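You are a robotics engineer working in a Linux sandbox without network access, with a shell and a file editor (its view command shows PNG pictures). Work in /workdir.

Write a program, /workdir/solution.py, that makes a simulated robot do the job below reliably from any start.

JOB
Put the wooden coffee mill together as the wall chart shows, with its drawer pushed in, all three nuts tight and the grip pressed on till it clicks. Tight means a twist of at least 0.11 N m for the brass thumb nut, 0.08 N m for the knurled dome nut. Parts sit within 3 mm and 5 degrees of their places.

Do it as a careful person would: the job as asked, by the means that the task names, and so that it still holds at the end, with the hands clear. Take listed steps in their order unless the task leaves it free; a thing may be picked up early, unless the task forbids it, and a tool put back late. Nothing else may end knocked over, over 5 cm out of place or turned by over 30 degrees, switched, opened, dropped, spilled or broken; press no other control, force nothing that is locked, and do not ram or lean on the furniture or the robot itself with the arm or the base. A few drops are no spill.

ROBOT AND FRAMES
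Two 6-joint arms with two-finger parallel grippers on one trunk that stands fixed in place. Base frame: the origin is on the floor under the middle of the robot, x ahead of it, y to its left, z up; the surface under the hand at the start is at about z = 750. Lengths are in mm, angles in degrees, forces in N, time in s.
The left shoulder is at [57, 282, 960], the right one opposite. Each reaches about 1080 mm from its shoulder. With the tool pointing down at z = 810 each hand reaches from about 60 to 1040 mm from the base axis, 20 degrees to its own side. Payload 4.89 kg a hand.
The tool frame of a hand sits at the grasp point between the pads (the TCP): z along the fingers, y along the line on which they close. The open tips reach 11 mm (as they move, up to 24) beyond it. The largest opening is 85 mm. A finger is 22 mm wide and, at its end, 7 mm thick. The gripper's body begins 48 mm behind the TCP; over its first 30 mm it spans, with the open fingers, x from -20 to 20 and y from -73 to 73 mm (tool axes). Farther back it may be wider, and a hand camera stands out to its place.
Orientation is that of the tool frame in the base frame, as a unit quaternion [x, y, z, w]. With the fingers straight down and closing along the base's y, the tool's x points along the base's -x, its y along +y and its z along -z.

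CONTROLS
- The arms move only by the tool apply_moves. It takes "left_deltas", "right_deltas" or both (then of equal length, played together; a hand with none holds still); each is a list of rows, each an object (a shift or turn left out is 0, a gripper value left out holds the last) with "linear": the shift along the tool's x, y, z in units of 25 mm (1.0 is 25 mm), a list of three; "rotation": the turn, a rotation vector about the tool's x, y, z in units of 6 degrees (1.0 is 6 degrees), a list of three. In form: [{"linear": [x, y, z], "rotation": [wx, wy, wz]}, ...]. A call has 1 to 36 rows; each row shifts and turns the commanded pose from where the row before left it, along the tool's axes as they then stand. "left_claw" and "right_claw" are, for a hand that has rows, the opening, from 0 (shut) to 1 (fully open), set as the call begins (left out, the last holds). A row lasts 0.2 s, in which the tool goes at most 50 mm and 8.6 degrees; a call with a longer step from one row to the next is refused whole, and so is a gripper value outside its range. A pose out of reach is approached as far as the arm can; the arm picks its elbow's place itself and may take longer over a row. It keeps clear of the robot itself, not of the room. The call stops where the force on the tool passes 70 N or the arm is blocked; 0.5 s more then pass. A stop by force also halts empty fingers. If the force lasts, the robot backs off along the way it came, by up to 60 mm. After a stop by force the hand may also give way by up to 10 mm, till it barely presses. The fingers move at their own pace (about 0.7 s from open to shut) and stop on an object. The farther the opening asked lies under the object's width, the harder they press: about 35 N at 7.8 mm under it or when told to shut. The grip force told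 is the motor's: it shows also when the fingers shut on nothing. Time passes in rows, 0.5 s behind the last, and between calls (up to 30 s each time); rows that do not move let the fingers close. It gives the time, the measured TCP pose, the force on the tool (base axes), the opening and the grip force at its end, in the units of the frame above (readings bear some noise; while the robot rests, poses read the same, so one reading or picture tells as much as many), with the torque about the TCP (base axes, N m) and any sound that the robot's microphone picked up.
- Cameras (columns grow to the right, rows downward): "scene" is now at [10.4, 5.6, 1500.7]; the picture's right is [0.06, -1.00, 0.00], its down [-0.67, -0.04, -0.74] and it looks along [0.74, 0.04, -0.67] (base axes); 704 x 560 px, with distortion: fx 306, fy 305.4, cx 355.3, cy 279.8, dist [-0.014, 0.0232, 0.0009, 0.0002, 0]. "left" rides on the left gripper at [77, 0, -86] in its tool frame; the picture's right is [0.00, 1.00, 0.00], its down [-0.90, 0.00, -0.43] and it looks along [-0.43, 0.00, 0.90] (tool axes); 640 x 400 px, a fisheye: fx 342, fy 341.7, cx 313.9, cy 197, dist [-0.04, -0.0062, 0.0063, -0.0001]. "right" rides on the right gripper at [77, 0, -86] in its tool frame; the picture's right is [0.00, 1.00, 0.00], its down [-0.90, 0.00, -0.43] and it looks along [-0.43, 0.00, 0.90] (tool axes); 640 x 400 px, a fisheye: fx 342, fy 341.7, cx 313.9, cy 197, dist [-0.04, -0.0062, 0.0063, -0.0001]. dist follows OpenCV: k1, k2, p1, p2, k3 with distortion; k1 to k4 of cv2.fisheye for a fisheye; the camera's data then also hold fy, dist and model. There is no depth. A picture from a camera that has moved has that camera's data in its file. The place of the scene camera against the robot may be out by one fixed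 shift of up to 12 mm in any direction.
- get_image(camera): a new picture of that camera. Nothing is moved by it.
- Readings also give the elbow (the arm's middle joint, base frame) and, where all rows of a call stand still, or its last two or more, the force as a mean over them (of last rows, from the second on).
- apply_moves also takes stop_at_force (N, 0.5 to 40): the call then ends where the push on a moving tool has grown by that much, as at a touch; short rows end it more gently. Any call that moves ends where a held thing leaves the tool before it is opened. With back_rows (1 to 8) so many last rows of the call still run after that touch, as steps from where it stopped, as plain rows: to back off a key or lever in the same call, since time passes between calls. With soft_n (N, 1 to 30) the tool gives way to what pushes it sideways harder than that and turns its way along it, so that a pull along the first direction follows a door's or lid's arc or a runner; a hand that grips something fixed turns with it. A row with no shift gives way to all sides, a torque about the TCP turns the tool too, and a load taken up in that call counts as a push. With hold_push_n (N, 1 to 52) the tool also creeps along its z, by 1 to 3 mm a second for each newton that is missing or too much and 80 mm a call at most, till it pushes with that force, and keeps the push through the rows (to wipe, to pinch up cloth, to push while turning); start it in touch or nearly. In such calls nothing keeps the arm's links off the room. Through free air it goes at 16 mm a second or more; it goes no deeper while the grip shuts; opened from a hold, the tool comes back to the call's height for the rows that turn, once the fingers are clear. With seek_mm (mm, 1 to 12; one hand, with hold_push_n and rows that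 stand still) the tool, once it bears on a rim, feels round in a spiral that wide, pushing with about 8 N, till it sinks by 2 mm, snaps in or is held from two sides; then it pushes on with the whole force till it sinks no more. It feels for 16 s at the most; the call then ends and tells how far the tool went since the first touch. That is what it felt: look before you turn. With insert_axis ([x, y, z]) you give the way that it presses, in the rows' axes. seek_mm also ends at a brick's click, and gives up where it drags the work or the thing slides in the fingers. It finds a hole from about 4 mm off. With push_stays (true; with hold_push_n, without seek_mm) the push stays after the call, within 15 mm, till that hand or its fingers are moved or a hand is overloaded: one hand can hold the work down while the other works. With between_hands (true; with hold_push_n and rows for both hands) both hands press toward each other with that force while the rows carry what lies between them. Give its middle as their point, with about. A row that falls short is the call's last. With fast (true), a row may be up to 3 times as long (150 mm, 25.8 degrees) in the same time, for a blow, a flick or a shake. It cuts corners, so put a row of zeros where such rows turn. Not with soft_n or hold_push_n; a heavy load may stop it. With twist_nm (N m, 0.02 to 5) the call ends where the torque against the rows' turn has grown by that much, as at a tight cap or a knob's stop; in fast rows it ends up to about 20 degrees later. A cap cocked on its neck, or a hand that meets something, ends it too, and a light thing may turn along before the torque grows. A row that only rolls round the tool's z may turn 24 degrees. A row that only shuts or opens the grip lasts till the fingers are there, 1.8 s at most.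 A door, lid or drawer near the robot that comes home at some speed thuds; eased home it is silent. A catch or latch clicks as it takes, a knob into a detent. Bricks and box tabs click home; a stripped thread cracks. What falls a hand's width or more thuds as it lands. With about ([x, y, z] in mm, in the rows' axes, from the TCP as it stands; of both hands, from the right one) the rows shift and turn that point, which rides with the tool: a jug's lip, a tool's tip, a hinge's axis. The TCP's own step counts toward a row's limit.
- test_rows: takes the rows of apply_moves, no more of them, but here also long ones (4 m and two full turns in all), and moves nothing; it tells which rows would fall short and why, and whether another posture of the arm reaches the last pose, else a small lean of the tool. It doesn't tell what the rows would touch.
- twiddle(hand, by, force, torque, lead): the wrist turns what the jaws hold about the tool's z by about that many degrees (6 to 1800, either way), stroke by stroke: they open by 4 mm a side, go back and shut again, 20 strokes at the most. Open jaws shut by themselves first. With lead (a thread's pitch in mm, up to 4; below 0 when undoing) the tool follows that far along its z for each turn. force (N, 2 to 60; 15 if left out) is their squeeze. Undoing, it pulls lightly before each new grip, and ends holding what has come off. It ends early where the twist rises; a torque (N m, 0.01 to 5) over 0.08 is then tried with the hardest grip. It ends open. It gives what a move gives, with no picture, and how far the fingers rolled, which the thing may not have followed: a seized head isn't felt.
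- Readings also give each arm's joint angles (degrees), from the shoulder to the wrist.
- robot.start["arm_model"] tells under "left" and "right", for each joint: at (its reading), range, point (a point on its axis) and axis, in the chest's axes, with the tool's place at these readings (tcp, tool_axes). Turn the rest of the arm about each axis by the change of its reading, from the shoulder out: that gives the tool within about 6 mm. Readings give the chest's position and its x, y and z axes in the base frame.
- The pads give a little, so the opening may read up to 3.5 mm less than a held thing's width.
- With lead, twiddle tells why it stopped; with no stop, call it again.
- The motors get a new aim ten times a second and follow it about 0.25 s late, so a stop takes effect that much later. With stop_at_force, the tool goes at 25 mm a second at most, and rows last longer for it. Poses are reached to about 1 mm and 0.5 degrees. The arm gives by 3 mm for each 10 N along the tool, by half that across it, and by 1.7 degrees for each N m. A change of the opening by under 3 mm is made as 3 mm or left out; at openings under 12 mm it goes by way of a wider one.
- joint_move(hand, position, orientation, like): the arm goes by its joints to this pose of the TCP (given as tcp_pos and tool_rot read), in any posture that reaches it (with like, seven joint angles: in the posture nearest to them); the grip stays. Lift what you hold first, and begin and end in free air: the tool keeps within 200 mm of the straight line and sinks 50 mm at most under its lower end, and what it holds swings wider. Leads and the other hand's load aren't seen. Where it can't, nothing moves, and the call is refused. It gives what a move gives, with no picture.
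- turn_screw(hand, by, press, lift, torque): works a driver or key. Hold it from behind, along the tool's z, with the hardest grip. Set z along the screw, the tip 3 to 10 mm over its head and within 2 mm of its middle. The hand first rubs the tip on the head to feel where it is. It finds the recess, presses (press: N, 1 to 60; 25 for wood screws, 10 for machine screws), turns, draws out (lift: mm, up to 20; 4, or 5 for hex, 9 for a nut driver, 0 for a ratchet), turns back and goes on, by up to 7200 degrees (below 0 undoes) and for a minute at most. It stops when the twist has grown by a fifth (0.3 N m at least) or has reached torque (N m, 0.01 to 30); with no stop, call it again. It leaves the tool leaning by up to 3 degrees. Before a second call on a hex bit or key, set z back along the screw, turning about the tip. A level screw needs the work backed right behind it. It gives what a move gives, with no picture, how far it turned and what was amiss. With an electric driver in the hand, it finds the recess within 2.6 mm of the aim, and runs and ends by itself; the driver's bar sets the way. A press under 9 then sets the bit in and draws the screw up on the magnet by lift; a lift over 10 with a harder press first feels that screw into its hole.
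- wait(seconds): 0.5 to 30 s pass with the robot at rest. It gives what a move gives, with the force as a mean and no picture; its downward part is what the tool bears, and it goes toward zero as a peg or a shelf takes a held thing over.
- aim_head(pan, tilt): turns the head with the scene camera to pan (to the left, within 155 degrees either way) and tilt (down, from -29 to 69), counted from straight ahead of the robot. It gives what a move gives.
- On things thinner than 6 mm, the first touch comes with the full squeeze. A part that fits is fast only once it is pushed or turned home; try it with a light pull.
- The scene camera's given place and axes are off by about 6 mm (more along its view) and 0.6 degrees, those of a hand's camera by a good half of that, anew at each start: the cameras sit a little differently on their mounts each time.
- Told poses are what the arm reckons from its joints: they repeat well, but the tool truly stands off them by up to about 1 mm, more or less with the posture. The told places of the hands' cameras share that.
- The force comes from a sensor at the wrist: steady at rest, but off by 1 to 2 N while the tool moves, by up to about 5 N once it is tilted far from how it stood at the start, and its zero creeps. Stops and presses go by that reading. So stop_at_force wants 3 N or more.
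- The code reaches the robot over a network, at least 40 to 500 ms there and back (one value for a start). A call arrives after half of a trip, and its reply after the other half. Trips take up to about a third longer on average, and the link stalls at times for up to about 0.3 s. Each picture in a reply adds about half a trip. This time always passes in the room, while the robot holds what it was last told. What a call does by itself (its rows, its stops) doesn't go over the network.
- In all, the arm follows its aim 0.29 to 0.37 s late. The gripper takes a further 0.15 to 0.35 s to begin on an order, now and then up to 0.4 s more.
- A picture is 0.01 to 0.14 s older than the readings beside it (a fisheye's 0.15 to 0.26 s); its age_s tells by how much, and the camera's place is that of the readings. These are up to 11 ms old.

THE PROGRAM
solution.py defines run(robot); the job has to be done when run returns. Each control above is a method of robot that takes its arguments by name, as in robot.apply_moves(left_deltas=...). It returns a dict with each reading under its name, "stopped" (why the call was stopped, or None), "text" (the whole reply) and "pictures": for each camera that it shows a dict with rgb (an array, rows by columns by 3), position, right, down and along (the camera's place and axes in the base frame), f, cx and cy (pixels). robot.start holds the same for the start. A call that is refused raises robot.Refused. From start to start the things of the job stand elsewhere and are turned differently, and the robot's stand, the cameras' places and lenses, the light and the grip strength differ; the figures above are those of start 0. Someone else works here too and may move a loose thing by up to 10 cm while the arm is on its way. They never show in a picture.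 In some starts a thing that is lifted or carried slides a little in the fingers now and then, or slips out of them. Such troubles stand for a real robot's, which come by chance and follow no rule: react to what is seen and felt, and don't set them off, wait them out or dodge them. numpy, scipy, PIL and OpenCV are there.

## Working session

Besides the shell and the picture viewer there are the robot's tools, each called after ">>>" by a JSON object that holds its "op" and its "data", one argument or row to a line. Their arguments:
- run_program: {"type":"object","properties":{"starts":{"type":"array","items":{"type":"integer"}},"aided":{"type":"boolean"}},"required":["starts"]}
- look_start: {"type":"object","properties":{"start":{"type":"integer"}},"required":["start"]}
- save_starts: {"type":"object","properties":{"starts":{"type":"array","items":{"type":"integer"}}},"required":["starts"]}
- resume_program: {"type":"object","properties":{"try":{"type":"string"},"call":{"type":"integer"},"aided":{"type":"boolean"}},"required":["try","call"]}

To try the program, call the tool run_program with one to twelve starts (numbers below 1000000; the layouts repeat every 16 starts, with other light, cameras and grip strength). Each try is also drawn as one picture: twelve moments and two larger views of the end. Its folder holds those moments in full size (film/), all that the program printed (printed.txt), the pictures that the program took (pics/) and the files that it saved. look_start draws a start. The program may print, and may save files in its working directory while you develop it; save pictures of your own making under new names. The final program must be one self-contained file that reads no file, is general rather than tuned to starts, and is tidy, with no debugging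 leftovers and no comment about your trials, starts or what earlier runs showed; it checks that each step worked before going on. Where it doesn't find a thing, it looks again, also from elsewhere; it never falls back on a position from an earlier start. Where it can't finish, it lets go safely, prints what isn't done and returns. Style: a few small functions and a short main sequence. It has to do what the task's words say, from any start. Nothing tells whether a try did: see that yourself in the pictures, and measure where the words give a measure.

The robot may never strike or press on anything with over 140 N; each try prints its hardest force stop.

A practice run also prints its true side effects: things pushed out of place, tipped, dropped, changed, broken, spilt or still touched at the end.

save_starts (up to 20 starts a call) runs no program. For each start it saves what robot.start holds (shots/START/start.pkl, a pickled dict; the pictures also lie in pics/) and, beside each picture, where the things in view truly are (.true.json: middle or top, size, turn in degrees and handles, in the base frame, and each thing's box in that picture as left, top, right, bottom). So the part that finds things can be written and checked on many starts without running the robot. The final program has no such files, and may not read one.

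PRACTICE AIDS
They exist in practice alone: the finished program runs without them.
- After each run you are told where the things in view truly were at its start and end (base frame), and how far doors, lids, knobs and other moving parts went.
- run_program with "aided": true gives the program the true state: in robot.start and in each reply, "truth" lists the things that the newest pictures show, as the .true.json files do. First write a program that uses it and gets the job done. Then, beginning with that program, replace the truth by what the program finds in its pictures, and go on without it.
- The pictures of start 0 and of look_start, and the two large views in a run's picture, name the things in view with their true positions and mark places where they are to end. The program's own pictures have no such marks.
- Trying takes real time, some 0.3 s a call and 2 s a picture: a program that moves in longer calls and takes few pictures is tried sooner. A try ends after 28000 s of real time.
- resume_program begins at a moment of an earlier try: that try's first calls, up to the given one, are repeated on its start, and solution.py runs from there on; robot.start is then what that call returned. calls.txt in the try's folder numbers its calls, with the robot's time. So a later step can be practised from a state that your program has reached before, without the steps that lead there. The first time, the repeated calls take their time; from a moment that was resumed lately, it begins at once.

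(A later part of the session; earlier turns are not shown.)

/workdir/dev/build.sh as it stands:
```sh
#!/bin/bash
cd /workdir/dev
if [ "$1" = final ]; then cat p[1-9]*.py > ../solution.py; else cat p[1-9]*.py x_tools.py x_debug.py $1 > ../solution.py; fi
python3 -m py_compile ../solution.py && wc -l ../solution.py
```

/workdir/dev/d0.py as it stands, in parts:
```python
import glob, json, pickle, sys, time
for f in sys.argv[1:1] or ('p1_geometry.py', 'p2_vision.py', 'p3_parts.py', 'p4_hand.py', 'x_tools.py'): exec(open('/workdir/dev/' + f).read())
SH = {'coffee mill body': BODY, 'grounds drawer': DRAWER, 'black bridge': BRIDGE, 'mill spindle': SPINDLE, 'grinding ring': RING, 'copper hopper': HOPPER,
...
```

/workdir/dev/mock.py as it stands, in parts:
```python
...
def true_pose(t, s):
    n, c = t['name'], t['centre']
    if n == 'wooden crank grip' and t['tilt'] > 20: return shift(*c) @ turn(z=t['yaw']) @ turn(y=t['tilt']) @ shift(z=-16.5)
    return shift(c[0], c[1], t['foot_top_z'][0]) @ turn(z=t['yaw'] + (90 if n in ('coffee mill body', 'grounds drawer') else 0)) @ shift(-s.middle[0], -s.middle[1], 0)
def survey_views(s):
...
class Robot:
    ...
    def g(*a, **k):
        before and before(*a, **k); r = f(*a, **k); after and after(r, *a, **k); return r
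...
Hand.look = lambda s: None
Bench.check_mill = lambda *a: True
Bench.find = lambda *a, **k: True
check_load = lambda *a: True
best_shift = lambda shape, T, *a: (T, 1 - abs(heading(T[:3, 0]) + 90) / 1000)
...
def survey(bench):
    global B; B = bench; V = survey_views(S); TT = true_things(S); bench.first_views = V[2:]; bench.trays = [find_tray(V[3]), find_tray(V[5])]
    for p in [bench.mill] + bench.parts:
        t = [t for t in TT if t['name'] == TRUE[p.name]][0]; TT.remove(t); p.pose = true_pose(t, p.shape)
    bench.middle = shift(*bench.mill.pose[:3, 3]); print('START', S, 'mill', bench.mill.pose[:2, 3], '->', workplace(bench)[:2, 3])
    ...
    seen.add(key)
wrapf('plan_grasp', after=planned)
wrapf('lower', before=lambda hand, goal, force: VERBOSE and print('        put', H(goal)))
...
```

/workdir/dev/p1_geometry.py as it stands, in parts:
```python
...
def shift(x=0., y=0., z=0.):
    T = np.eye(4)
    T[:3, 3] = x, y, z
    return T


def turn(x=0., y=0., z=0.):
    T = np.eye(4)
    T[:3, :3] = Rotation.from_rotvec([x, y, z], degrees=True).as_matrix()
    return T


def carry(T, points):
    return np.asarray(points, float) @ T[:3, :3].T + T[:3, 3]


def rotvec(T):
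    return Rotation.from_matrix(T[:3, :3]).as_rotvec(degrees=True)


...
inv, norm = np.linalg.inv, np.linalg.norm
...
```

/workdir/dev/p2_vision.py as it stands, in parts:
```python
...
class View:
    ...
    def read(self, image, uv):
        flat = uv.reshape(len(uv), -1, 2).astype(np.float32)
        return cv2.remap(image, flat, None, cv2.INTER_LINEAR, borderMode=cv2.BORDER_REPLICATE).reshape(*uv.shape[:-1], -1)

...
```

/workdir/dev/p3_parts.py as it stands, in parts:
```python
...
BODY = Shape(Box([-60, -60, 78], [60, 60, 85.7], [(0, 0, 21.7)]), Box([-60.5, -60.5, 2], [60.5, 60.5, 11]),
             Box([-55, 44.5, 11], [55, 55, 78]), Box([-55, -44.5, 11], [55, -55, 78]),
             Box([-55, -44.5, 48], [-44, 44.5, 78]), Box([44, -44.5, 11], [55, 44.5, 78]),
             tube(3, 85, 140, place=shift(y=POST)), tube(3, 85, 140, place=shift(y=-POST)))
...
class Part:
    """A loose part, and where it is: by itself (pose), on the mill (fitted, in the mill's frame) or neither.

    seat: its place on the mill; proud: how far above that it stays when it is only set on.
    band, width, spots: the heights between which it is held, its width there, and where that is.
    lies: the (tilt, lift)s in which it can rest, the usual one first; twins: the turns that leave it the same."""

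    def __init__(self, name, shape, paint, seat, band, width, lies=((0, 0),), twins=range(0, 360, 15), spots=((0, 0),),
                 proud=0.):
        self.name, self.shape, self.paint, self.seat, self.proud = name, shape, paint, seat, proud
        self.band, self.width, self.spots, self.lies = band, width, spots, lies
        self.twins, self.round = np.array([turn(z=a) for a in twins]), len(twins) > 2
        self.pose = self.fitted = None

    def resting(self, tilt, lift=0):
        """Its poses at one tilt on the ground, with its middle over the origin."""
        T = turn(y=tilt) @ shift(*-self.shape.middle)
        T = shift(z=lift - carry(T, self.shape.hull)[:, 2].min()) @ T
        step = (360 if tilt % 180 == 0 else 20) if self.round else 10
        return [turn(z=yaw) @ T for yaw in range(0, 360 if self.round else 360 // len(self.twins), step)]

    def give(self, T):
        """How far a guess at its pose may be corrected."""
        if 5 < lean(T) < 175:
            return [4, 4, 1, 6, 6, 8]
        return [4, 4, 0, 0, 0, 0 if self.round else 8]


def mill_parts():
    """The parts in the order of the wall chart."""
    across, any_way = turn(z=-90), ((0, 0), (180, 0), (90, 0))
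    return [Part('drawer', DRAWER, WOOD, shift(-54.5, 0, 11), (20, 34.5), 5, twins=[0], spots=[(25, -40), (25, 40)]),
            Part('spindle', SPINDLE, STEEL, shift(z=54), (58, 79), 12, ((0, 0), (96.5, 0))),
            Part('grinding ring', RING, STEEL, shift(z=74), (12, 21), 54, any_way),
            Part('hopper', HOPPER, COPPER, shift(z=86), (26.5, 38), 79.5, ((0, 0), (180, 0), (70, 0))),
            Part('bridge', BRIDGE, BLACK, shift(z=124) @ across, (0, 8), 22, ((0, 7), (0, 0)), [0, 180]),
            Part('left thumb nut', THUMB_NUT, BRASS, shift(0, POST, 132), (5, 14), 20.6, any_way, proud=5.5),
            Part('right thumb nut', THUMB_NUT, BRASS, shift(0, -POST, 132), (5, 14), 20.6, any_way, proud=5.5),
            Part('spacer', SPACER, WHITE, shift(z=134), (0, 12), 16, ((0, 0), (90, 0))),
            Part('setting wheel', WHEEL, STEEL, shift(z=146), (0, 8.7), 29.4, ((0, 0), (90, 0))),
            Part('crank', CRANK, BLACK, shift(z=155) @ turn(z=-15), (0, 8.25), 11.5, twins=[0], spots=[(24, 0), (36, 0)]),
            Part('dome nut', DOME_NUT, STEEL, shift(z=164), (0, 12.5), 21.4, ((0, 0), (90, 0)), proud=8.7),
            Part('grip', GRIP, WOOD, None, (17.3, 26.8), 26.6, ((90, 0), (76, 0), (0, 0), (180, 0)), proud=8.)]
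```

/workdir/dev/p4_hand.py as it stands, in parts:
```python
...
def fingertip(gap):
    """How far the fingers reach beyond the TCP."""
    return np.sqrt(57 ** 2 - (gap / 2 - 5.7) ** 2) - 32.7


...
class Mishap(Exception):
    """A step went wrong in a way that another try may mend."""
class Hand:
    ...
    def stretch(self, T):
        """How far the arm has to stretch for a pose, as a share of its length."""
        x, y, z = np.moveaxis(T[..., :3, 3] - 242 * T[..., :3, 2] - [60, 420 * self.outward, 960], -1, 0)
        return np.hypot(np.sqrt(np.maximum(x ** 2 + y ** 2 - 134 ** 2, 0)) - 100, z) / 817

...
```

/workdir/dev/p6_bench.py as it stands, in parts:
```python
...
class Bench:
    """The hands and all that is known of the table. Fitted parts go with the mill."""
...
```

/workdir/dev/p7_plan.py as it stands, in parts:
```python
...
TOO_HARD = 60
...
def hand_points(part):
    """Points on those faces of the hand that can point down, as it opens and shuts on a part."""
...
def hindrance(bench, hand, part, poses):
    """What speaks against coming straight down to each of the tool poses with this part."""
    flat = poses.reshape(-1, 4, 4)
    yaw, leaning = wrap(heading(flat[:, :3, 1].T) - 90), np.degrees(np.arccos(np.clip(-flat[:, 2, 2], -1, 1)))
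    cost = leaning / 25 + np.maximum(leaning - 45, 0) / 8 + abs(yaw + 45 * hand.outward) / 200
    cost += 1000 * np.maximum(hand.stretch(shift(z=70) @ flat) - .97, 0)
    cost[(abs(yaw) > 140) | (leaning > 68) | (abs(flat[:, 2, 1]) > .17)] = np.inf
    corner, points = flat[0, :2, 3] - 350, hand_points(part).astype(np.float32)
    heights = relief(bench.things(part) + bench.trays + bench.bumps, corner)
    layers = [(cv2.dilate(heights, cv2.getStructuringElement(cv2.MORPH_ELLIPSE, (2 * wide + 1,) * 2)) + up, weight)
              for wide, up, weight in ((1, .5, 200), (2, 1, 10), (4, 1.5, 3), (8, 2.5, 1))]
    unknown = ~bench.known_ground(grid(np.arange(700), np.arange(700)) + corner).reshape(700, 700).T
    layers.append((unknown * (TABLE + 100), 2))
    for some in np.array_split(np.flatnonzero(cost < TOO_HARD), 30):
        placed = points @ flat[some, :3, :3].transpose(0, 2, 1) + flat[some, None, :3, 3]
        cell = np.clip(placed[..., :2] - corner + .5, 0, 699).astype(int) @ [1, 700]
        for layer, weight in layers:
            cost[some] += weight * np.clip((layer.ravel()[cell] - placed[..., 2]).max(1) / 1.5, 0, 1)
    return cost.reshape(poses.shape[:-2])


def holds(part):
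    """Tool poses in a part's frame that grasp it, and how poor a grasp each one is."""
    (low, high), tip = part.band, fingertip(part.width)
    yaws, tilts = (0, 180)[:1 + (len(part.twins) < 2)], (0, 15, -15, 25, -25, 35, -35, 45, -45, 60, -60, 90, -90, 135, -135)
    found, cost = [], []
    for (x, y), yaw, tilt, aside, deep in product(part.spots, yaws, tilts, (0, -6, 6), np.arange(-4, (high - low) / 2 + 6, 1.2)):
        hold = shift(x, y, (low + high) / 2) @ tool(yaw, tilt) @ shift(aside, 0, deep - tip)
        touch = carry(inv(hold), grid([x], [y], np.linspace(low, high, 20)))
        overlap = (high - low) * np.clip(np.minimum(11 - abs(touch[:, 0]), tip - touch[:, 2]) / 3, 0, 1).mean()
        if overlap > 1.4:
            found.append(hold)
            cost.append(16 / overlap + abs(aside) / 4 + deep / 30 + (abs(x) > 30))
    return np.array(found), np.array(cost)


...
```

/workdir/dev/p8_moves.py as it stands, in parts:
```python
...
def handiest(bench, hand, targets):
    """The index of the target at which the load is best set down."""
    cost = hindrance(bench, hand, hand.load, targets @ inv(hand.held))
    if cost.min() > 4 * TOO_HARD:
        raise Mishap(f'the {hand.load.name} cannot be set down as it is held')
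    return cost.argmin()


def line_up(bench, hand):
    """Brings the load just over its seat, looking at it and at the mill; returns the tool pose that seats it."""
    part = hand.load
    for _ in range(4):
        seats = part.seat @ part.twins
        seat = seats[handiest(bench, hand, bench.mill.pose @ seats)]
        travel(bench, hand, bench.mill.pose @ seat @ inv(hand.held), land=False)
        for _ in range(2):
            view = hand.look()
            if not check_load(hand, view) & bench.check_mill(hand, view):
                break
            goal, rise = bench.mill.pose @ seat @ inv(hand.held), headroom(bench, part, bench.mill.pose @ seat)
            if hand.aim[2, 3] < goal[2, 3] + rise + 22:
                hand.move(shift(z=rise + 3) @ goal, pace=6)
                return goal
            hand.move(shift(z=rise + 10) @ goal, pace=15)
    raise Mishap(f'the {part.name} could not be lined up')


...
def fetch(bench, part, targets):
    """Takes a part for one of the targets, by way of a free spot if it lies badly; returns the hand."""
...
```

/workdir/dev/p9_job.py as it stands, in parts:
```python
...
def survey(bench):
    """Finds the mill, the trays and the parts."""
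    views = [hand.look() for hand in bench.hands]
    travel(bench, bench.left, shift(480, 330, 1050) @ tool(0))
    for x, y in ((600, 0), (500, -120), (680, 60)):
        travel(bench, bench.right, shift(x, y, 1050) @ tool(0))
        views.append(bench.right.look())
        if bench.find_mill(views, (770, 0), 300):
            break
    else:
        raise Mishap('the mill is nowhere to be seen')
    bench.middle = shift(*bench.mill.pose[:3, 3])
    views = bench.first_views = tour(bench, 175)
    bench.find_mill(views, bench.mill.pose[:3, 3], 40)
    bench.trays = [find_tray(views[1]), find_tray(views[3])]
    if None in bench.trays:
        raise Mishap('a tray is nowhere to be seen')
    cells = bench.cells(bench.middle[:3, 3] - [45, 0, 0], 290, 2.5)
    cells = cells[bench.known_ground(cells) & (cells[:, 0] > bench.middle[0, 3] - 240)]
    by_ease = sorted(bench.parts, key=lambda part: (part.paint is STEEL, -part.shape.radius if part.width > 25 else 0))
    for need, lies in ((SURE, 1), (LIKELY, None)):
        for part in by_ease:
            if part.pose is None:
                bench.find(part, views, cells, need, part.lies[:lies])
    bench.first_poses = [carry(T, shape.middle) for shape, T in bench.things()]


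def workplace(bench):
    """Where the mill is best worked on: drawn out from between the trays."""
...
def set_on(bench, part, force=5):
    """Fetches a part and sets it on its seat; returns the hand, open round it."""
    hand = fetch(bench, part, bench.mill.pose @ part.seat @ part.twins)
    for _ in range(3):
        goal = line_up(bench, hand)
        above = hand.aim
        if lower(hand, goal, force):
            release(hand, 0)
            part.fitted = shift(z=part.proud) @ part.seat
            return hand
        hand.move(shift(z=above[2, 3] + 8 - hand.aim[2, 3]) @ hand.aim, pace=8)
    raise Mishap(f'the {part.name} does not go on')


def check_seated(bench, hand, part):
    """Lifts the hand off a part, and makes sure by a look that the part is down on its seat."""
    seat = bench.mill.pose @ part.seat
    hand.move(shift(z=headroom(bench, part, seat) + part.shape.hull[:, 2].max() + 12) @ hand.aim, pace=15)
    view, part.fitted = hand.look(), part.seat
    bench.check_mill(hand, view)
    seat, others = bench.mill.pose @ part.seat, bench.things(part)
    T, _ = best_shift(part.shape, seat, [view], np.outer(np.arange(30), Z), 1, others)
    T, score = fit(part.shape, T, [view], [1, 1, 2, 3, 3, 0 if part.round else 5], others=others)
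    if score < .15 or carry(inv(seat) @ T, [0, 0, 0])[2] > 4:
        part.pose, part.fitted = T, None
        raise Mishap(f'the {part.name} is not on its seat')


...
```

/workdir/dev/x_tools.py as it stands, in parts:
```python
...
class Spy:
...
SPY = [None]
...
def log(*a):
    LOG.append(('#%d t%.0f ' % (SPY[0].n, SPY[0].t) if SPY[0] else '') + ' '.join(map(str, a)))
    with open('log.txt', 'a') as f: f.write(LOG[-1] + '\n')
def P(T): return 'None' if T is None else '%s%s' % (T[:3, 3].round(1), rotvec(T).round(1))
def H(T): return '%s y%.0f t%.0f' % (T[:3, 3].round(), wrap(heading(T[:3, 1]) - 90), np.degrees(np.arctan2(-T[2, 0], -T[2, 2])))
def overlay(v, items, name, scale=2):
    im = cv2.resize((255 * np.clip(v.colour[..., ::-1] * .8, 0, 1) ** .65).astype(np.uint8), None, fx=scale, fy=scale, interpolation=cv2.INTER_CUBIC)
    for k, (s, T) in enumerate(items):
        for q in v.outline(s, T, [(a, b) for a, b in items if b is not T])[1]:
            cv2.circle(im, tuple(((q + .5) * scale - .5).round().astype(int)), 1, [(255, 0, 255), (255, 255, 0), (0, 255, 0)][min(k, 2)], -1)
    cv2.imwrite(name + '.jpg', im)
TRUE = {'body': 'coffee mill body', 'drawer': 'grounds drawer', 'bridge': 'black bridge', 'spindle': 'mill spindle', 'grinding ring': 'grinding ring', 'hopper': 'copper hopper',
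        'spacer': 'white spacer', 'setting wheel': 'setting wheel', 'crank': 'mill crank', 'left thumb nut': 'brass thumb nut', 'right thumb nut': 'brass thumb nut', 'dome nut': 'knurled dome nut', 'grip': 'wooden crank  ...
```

```bash
cd /workdir/dev; python3 - <<'E'
s=open('p7_plan.py').read()
s=s.replace('''        overlap = (high - low) * np.clip(np.minimum(11 - abs(touch[:, 0]), tip - touch[:, 2]) / 3, 0, 1).mean()
        if overlap > 1.4:
            found.append(hold)
            cost.append(16 / overlap + abs(aside) / 4 + deep / 30 + (abs(x) > 30))''','''        overlap = (high - low) * np.clip(np.minimum(11 - abs(touch[:, 0]), tip - touch[:, 2]) / 6, 0, 1).mean()
        if overlap > .7:
            found.append(hold)
            cost.append(10 / overlap + abs(aside) / 4 + deep / 30 + (abs(x) > 30))''')
open('p7_plan.py','w').write(s)
E
cat > /tmp/t.py <<'E'
import sys; sys.argv=sys.argv[:1]
exec(open('/workdir/dev/mock.py').read())
S=3; R=Robot(3); b=Bench(R); survey(b); b.mill.pose=workplace(b)
b.parts[1].fitted=b.parts[1].seat
ring=b.parts[2]; g,c=holds(ring)
poses=b.mill.pose@ring.seat@turn(z=75)@g
h=hindrance(b,b.right,ring,poses)
pts=hand_points(ring); print(len(pts), len(g))
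for i in np.argsort(c+h)[:12]:
    w=carry(inv(b.mill.pose)@poses[i],pts); hi=w[w[:,2]<174]
    print(H(poses[i]), carry(g[i],[0,0,fingertip(54)]), '%.1f %.1f'%(c[i],h[i]), 'low %.1f'%w[:,2].min(), 'spindle %.1f'%(np.hypot(hi[:,0],hi[:,1]).min()-4))
E
cd /tmp; python3 t.py
```

```text
START 3 mill [790.  70.] -> [681.   69.6]
1696 447
[679.  61. 859.] y75 t25 [-0.2  0.  16.9] 7.5 7.4 low 86.2 spindle 6.9
[683.  78. 859.] y75 t-25 [ 0.2  0.  16.9] 7.5 9.9 low 86.2 spindle 6.9
[683.  77. 848.] y75 t-45 [-6.5  0.  10. ] 1.4 60.8 low 76.2 spindle 23.0
[683.  78. 849.] y75 t-45 [-5.7  0.  10.8] 1.4 61.9 low 77.1 spindle 23.0
[683.  75. 855.] y75 t-45 [-8.2  0.  16.8] 3.1 60.4 low 83.0 spindle 21.9
[683.  79. 850.] y75 t-45 [-4.8  0.  11.7] 1.4 62.9 low 77.9 spindle 23.0
[683.  76. 856.] y75 t-45 [-7.4  0.  17.6] 3.2 61.4 low 83.9 spindle 22.7
[684.  80. 851.] y75 t-45 [-4.   0.  12.5] 1.5 64.0 low 78.8 spindle 23.0
[683.  77. 857.] y75 t-45 [-6.5  0.  18.5] 3.7 62.5 low 84.7 spindle 23.0
[684.  80. 843.] y75 t-45 [-3.1  0.   4.9] 3.3 63.5 low 71.1 spindle 23.0
[684.  80. 852.] y75 t-45 [-3.1  0.  13.4] 1.7 65.1 low 79.6 spindle 23.0
[684.  81. 844.] y75 t-45 [-2.3  0.   5.8] 3.3 64.5 low 72.0 spindle 23.0
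```

```bash
cd /workdir/dev; python3 - <<'E'
s=open('p7_plan.py').read()
s=s.replace('''    cost += 1000 * np.maximum(hand.stretch(shift(z=70) @ flat) - .97, 0)
    cost[(abs(yaw) > 140) | (leaning > 68) | (abs(flat[:, 2, 1]) > .17)] = np.inf
''','''    stretch = hand.stretch(shift(z=70) @ flat)
    cost += 100 * np.maximum(stretch - .95, 0)
    cost[(stretch > .99) | (abs(yaw) > 140) | (leaning > 68) | (abs(flat[:, 2, 1]) > .17)] = np.inf
''')
s=s.replace("np.flatnonzero(cost < TOO_HARD), 30)","np.flatnonzero(np.isfinite(cost)), 30)")
open('p7_plan.py','w').write(s)
s=open('p3_parts.py').read()
s=s.replace("(12, 21), 54, any_way)","(12, 21), 54, any_way, proud=3.)")
s=s.replace("proud: how far above that it stays when it is only set on.","proud: how far above that it may be when it is let go.")
open('p3_parts.py','w').write(s)
s=open('p8_moves.py').read()
s=s.replace("seat = seats[handiest(bench, hand, bench.mill.pose @ seats)]","seat = seats[handiest(bench, hand, bench.mill.pose @ shift(z=part.proud) @ seats)]")
open('p8_moves.py','w').write(s)
s=open('p9_job.py').read()
s=s.replace("hand = fetch(bench, part, bench.mill.pose @ part.seat @ part.twins)","hand = fetch(bench, part, bench.mill.pose @ shift(z=part.proud) @ part.seat @ part.twins)")
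open('p9_job.py','w').write(s)
E
cat > x_debug.py <<'E'

def wrapf(name, before=None, after=None, owner=None):
    f = getattr(owner, name) if owner else globals()[name]
    def g(*a, **k):
        before and before(*a, **k); r = f(*a, **k); after and after(r, *a, **k); return r
    g.__name__ = name
    setattr(owner, name, g) if owner else globals().__setitem__(name, g)
B = [None]; FITS = []; FOUND = []
def terr(part, T):
    ts = [t for t in SPY[0].truth if t['name'] == TRUE[part.name]]
    if not ts or T is None: return ''
    c = carry(T, part.shape.middle); t = min(ts, key=lambda t: norm(c - t['centre']))
    return 'ERR %s (true z%s yaw %s tilt %s)' % ((c - t['centre']).round(1), t['foot_top_z'][0], t['yaw'], t['tilt'])
def shot(v, items, tag): overlay(v, items, 'o%03d_%s' % (SPY[0].pic, tag.replace(' ', '_')))
wrapf('fit', after=lambda r, shape, T, views, *a, **k: FITS.append((shape, r[0], r[1], views, T)))
wrapf('search', after=lambda r, *a, **k: FOUND.__setitem__(slice(None), r))
def found(r, bench, part, views, cells, need, *a, **k):
    log('  find', part.name, r, 'need', need, [round(float(s), 2) for T, s in FOUND[:4]], P(part.pose if r else FOUND[0][0]), terr(part, part.pose if r else FOUND[0][0]))
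    if len(views) == 1 and FOUND[0][0] is not None: shot(views[0], [(part.shape, part.pose if r else FOUND[0][0])], 'find_' + part.name)
wrapf('find', after=found, owner=Bench)
wrapf('find_mill', after=lambda r, b, *a, **k: log('  find_mill', r, [round(float(s), 2) for T, s in FOUND[:3]], P(b.mill.pose), terr(b.mill, b.mill.pose)), owner=Bench)
def checked_mill(r, b, hand, view):
    f = FITS[0]; log('  mill', r, '%.2f' % f[2], 'moved', (f[1] - f[4])[:2, 3], P(b.mill.pose), terr(b.mill, b.mill.pose))
    shot(view, ([(hand.load.shape, hand.pose @ hand.held)] if hand.load else []) + [(BODY, b.mill.pose)] + [(p.shape, b.mill.pose @ p.fitted) for p in b.parts if p.fitted is not None], 'mill')
wrapf('check_mill', before=lambda *a: FITS.clear(), after=checked_mill, owner=Bench)
def checked_load(r, hand, view):
    was = FITS[0][4]; d = inv(hand.pose) @ (hand.pose @ hand.held) @ inv(was) @ hand.pose; m = carry(inv(hand.pose) @ was, hand.load.shape.middle)
    log('  load', hand.load.name, r, [round(f[2], 2) for f in FITS], 'shift', carry(d, m) - m, 'turn', rotvec(d), 'gap', hand.gap, terr(hand.load, hand.pose @ hand.held))
    if not r or FITS[0][2] < .3: shot(view, [(hand.load.shape, hand.pose @ hand.held), (hand.load.shape, was)], 'load')
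wrapf('check_load', before=lambda *a: FITS.clear(), after=checked_load)
wrapf('plan_grasp', after=lambda r, bench, hand, part, targets: log('  plan', part.name, hand.side, '%.1f' % r[1], *([H(r[0]), 'tips', carry(inv(part.pose) @ r[0], [0, 0, fingertip(part.width)])] if r[0] is not None else [])))
wrapf('lower', after=lambda r, hand, goal, *a: log('  lower', r, H(goal), 'off', (hand.pose - goal)[:3, 3], 'F', hand.force))
def seated(r, bench, hand, part):
    f = FITS[-1]; log('  seated', part.name, '%.2f' % f[2], P(inv(bench.mill.pose @ part.seat) @ f[1]), terr(part, bench.mill.pose @ part.seat))
wrapf('check_seated', after=seated)
def begin(bench, step, part):
    B[0] = bench
    if step is not clear_lane:
        log('STEP', step.__name__, part.name, 'wall %.0f' % (time.time() - T0))
        hs = [h.__dict__.pop('robot') for h in bench.hands]; fv = bench.first_views
        for v in fv: v.spread = {}
        try: pickle.dump(dict(n=SPY[0].n, mill=bench.mill.pose, parts=[(p.pose, p.fitted, p.seat) for p in bench.parts], hands=[{k: v for k, v in h.__dict__.items() if k not in ('reply', 'load')} for h in bench.hands],
                              trays=[(s.hull.max(0), T) for s, T in bench.trays], middle=bench.middle, first_poses=bench.first_poses), open('s%03d.pkl' % SPY[0].n, 'wb'))
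        finally:
            for h, r in zip(bench.hands, hs): h.robot = r
wrapf('persist', before=begin)
_init = Mishap.__init__
def mishap(s, *a): _init(s, *a); log('MISHAP', *a, '| last fit %.2f' % FITS[-1][2] if FITS else '')
Mishap.__init__ = mishap
T0 = time.time()
_run = run
def run(robot):
    SPY[0] = Spy(robot)
    try: _run(SPY[0])
    finally: log('END wall %.0f' % (time.time() - T0))
E
./build.sh; cd /tmp; python3 /workdir/dev/mock.py 3 12
```

```text
1330 ../solution.py
START 3 mill [790.  70.] -> [681.   69.6]
   aside 90 [ 597. -171.  808.] y40 t45 [-193. -241.]
   grip             right cost 9.8 [ 611. -160.  783.] y40 t-30 tips [ 0.8 -0.  14.7] rel [-200. -247.]
The coffee mill is put together.
   sim 398 cpu 14
START 12 mill [845.  75.] -> [730.4  68.9]
   aside 90 [ 650. -171.  811.] y40 t0 [-195. -246.]
   spacer           right cost 20.2 [ 767. -185.  787.] y45 t-0 tips [ 0.  -0.   8.8] rel [ -78. -260.]
The coffee mill is put together.
   sim 396 cpu 14
```

>>> {"op": "run_program", "data": {
  "starts": [35,44,32,40],
  "aided": true
}}

```text
start 35: the program crashed; ended at 628 s after 210 calls; force stops 0; side effects: none; picture: runs/019_start35/film.png
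truly, at the start (base frame, mm): coffee mill body middle [790.0, 70.0, 820.0], turned -90.0 degrees; grounds drawer middle [819.0, 281.0, 773.0], turned -90.0 degrees; black bridge middle [794.0, 187.0, 765.0], turned 0.0 degrees; mill spindle middle [827.0, -165.0, 813.0], turned -90.0 degrees; grinding ring middle [899.0, -161.0, 764.0], turned -90.0 degrees; copper hopper middle [887.0, -63.0, 773.0], turned -90.0 degrees; white spacer middle [771.0, -99.0, 760.0], turned -90.0 degrees; setting wheel middle [765.0, -45.0, 758.0], turned -90.0 degrees; mill crank middle [814.0, -73.0, 765.0], turned -90.0 degrees; brass thumb nut middle [724.0, 309.0, 761.0], turned -90.0 degrees; brass thumb nut middle [731.0, 233.0, 761.0], turned 140.0 degrees; knurled dome nut middle [765.0, -159.0, 764.0], turned -90.0 degrees; wooden crank grip middle [674.0, 38.0, 763.0], turned 68.0 degrees; mug middle [770.0, 395.0, 797.0], turned 110.0 degrees; left mill tray middle [794.0, 247.0, 756.0], turned -90.0 degrees; bar spoon middle [725.0, -360.0, 754.0], turned 88.0 degrees
truly, at the end (base frame, mm): coffee mill body middle [684.0, 70.0, 820.0], turned -89.0 degrees; grounds drawer middle [663.0, 71.0, 781.0], turned -89.0 degrees; black bridge middle [685.0, 71.0, 879.0], turned -89.0 degrees; mill spindle middle [684.0, 70.0, 863.0], turned -89.0 degrees; grinding ring middle [684.0, 70.0, 834.0], turned -60.0 degrees; copper hopper middle [683.0, 71.0, 856.0], turned -71.0 degrees; white spacer middle [771.0, -99.0, 760.0], turned -90.0 degrees; setting wheel middle [765.0, -45.0, 758.0], turned -90.0 degrees; mill crank middle [814.0, -73.0, 765.0], turned -90.0 degrees; brass thumb nut middle [724.0, 309.0, 761.0], turned -90.0 degrees; brass thumb nut middle [684.0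, 119.0, 889.0], turned -45.0 degrees; knurled dome nut middle [765.0, -159.0, 764.0], turned -90.0 degrees; wooden crank grip middle [604.0, -169.0, 763.0], turned 41.0 degrees; left mill tray middle [794.0, 247.0, 756.0], turned -90.0 degrees; mug middle [770.0, 395.0, 797.0], turned 110.0 degrees; right mill tray middle [819.0, -107.0, 759.0], turned -90.0 degrees
Mishap: the drawer slipped out of the fingers
Mishap: the left hand did not get to its place
Mishap: the left hand did not get to its place
Mishap: the left hand did not get to its place
Mishap: the left hand did not get to its place
Mishap: the left hand did not get to its place
Mishap: the left hand did not get to its place
Not done: giving up on the right thumb nut
Traceback (most recent call last):
  File "solution.py", line 1329, in run
    try: _run(SPY[0])
         ~~~~^^^^^^^^
  File "solution.py", line 1241, in run
    park(bench, hand)
    ~~~~^^^^^^^^^^^^^
  File "solution.py", line 806, in park
    travel(bench, hand, goal, OPEN)
    ~~~~~~^^^^^^^^^^^^^^^^^^^^^^^^^
  File "solution.py", line 799, in travel
    raise Mishap(f'the {hand.side} hand did not get to its place')
<run_path>.Mishap: the left hand did not get to its place

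start 44: the program crashed; ended at 710 s after 225 calls; force stops 0; side effects: none; picture: runs/019_start44/film.png
truly, at the start (base frame, mm): coffee mill body middle [845.0, 75.0, 820.0], turned -92.0 degrees; grounds drawer middle [869.0, 281.0, 773.0], turned -90.0 degrees; black bridge middle [844.0, 187.0, 765.0], turned 0.0 degrees; mill spindle middle [877.0, -165.0, 813.0], turned -90.0 degrees; grinding ring middle [949.0, -161.0, 764.0], turned -90.0 degrees; copper hopper middle [937.0, -63.0, 773.0], turned -90.0 degrees; white spacer middle [767.0, -185.0, 760.0], turned 63.0 degrees; setting wheel middle [820.0, -74.0, 758.0], turned 81.0 degrees; mill crank middle [864.0, -73.0, 765.0], turned -90.0 degrees; brass thumb nut middle [774.0, 309.0, 761.0], turned -90.0 degrees; brass thumb nut middle [774.0, 257.0, 761.0], turned -90.0 degrees; knurled dome nut middle [815.0, -159.0, 764.0], turned -90.0 degrees; wooden crank grip middle [710.0, -2.0, 763.0], turned -140.0 degrees; bar spoon middle [775.0, -360.0, 754.0], turned 88.0 degrees; mug middle [820.0, 395.0, 797.0], turned 110.0 degrees; blue ice cream ball middle [863.0, -270.0, 779.0], turned -10.0 degrees
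truly, at the end (base frame, mm): coffee mill body middle [736.0, 69.0, 820.0], turned -92.0 degrees; grounds drawer middle [715.0, 69.0, 781.0], turned -92.0 degrees; black bridge middle [736.0, 69.0, 878.0], turned -92.0 degrees; mill spindle middle [736.0, 69.0, 863.0], turned -92.0 degrees; grinding ring middle [736.0, 69.0, 834.0], turned -62.0 degrees; copper hopper middle [736.0, 69.0, 855.0], turned -62.0 degrees; white spacer middle [767.0, -185.0, 760.0], turned 63.0 degrees; setting wheel middle [820.0, -74.0, 758.0], turned 81.0 degrees; mill crank middle [864.0, -73.0, 765.0], turned -90.0 degrees; brass thumb nut middle [734.0, 20.0, 889.0], turned 1.0 degrees; brass thumb nut middle [738.0, 118.0, 889.0], turned 149.0 degrees; knurled dome nut middle [815.0, -159.0, 764.0], turned -90.0 degrees; wooden crank grip middle [653.0, -166.0, 763.0], turned 130.0 degrees; right mill tray middle [869.0, -107.0, 759.0], turned -90.0 degrees; left mill tray middle [844.0, 247.0, 756.0], turned -90.0 degrees; green ice cream ball middle [881.0, -239.0, 779.0], turned -50.0 degrees
Mishap: the left hand did not get to its place
Mishap: the left hand did not get to its place
Mishap: the left hand did not get to its place
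Mishap: the left hand did not get to its place
Mishap: the left hand did not get to its place
Mishap: the left hand did not get to its place
Not done: giving up on the spacer
Traceback (most recent call last):
  File "solution.py", line 1329, in run
    try: _run(SPY[0])
         ~~~~^^^^^^^^
  File "solution.py", line 1241, in run
    park(bench, hand)
    ~~~~^^^^^^^^^^^^^
  File "solution.py", line 806, in park
    travel(bench, hand, goal, OPEN)
    ~~~~~~^^^^^^^^^^^^^^^^^^^^^^^^^
  File "solution.py", line 799, in travel
    raise Mishap(f'the {hand.side} hand did not get to its place')
<run_path>.Mishap: the left hand did not get to its place

start 32: the program ran to its end; ended at 644 s after 265 calls; force stops 0; side effects: none; picture: runs/019_start32/film.png
truly, at the start (base frame, mm): coffee mill body middle [790.0, 120.0, 820.0], turned -90.0 degrees; grounds drawer middle [819.0, 331.0, 773.0], turned -90.0 degrees; black bridge middle [794.0, 237.0, 765.0], turned 0.0 degrees; mill spindle middle [827.0, -115.0, 813.0], turned -90.0 degrees; grinding ring middle [899.0, -111.0, 764.0], turned -90.0 degrees; copper hopper middle [887.0, -13.0, 773.0], turned -90.0 degrees; white spacer middle [723.0, -59.0, 760.0], turned -153.0 degrees; setting wheel middle [746.0, 11.0, 758.0], turned 59.0 degrees; mill crank middle [814.0, -23.0, 765.0], turned -90.0 degrees; brass thumb nut middle [724.0, 359.0, 761.0], turned -90.0 degrees; brass thumb nut middle [724.0, 307.0, 761.0], turned -90.0 degrees; knurled dome nut middle [765.0, -109.0, 764.0], turned -90.0 degrees; wooden crank grip middle [720.0, -118.0, 767.0], turned -62.0 degrees; bar spoon middle [725.0, -310.0, 754.0], turned 88.0 degrees; blue ice cream ball middle [813.0,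 -220.0, 779.0], turned -10.0 degrees; green ice cream ball middle [831.0, -189.0, 779.0], turned -50.0 degrees
truly, at the end (base frame, mm): coffee mill body middle [688.0, 122.0, 820.0], turned -92.0 degrees; grounds drawer middle [666.0, 124.0, 781.0], turned -92.0 degrees; black bridge middle [794.0, 237.0, 765.0], turned 0.0 degrees; mill spindle middle [688.0, 122.0, 863.0], turned -92.0 degrees; grinding ring middle [687.0, 121.0, 841.0], turned -77.0 degrees; copper hopper middle [887.0, -13.0, 773.0], turned -90.0 degrees; white spacer middle [723.0, -59.0, 760.0], turned -153.0 degrees; setting wheel middle [746.0, 11.0, 758.0], turned 59.0 degrees; mill crank middle [814.0, -23.0, 765.0], turned -90.0 degrees; brass thumb nut middle [724.0, 359.0, 761.0], turned -90.0 degrees; brass thumb nut middle [724.0, 307.0, 761.0], turned -90.0 degrees; knurled dome nut middle [765.0, -109.0, 764.0], turned -90.0 degrees; wooden crank grip middle [721.0, -118.0, 767.0], turned -63.0 degrees; mug middle [770.0, 445.0, 797.0], turned 110.0 degrees; left mill tray middle [794.0, 297.0, 756.0], turned -90.0 degrees; bar spoon middle [725.0, -310.0, 754.0], turned 88.0 degrees
Mishap: the drawer caught on the mill
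Mishap: the drawer caught on the mill
Mishap: the grinding ring slipped out of the fingers
Mishap: the grinding ring is not on its seat
Mishap: the grinding ring is nowhere to be seen
Mishap: there is no way to take the grinding ring
Mishap: the grinding ring is nowhere to be seen
Mishap: the grinding ring is nowhere to be seen
Not done: giving up on the grinding ring

start 40: the program ran to its end; ended at 385 s after 131 calls; force stops 0; side effects: none; picture: runs/019_start40/film.png
truly, at the start (base frame, mm): coffee mill body middle [854.0, 16.0, 820.0], turned -85.0 degrees; grounds drawer middle [869.0, 231.0, 773.0], turned -90.0 degrees; black bridge middle [844.0, 137.0, 765.0], turned 0.0 degrees; mill spindle middle [877.0, -215.0, 813.0], turned -90.0 degrees; grinding ring middle [949.0, -211.0, 764.0], turned -90.0 degrees; copper hopper middle [937.0, -113.0, 773.0], turned -90.0 degrees; white spacer middle [821.0, -149.0, 760.0], turned -90.0 degrees; setting wheel middle [815.0, -95.0, 758.0], turned -90.0 degrees; mill crank middle [864.0, -123.0, 765.0], turned -90.0 degrees; brass thumb nut middle [774.0, 259.0, 761.0], turned -90.0 degrees; brass thumb nut middle [742.0, 132.0, 757.0], turned 61.0 degrees; knurled dome nut middle [815.0, -209.0, 764.0], turned -90.0 degrees; wooden crank grip middle [777.0, -192.0, 767.0], turned 108.0 degrees; mug middle [820.0, 345.0, 797.0], turned 110.0 degrees; tall glass middle [840.0, 450.0, 825.0], turned -90.0 degrees; paper straw middle [823.0, 531.0, 858.0], turned -84.0 degrees
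truly, at the end (base frame, mm): coffee mill body middle [854.0, 16.0, 820.0], turned -85.0 degrees; grounds drawer middle [869.0, 231.0, 773.0], turned -90.0 degrees; black bridge middle [844.0, 137.0, 765.0], turned 0.0 degrees; mill spindle middle [877.0, -215.0, 813.0], turned -90.0 degrees; grinding ring middle [949.0, -211.0, 764.0], turned -90.0 degrees; copper hopper middle [937.0, -113.0, 773.0], turned -90.0 degrees; white spacer middle [821.0, -149.0, 760.0], turned -90.0 degrees; setting wheel middle [815.0, -95.0, 758.0], turned -90.0 degrees; mill crank middle [864.0, -123.0, 765.0], turned -90.0 degrees; brass thumb nut middle [774.0, 259.0, 761.0], turned -90.0 degrees; brass thumb nut middle [653.0, 257.0, 757.0], turned 24.0 degrees; knurled dome nut middle [815.0, -209.0, 764.0], turned -90.0 degrees; wooden crank grip middle [777.0, -192.0, 767.0], turned 108.0 degrees; mug middle [820.0, 345.0, 797.0], turned 110.0 degrees; left mill tray middle [844.0, 197.0, 756.0], turned -90.0 degrees; green ice cream ball middle [881.0, -289.0, 779.0], turned -50.0 degrees
Mishap: there is no way to take the setting wheel
Mishap: the setting wheel is nowhere to be seen
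Mishap: the setting wheel is nowhere to be seen
Mishap: the setting wheel is nowhere to be seen
Mishap: the setting wheel is nowhere to be seen
Mishap: the setting wheel is nowhere to be seen
Not done: giving up on the setting wheel
```

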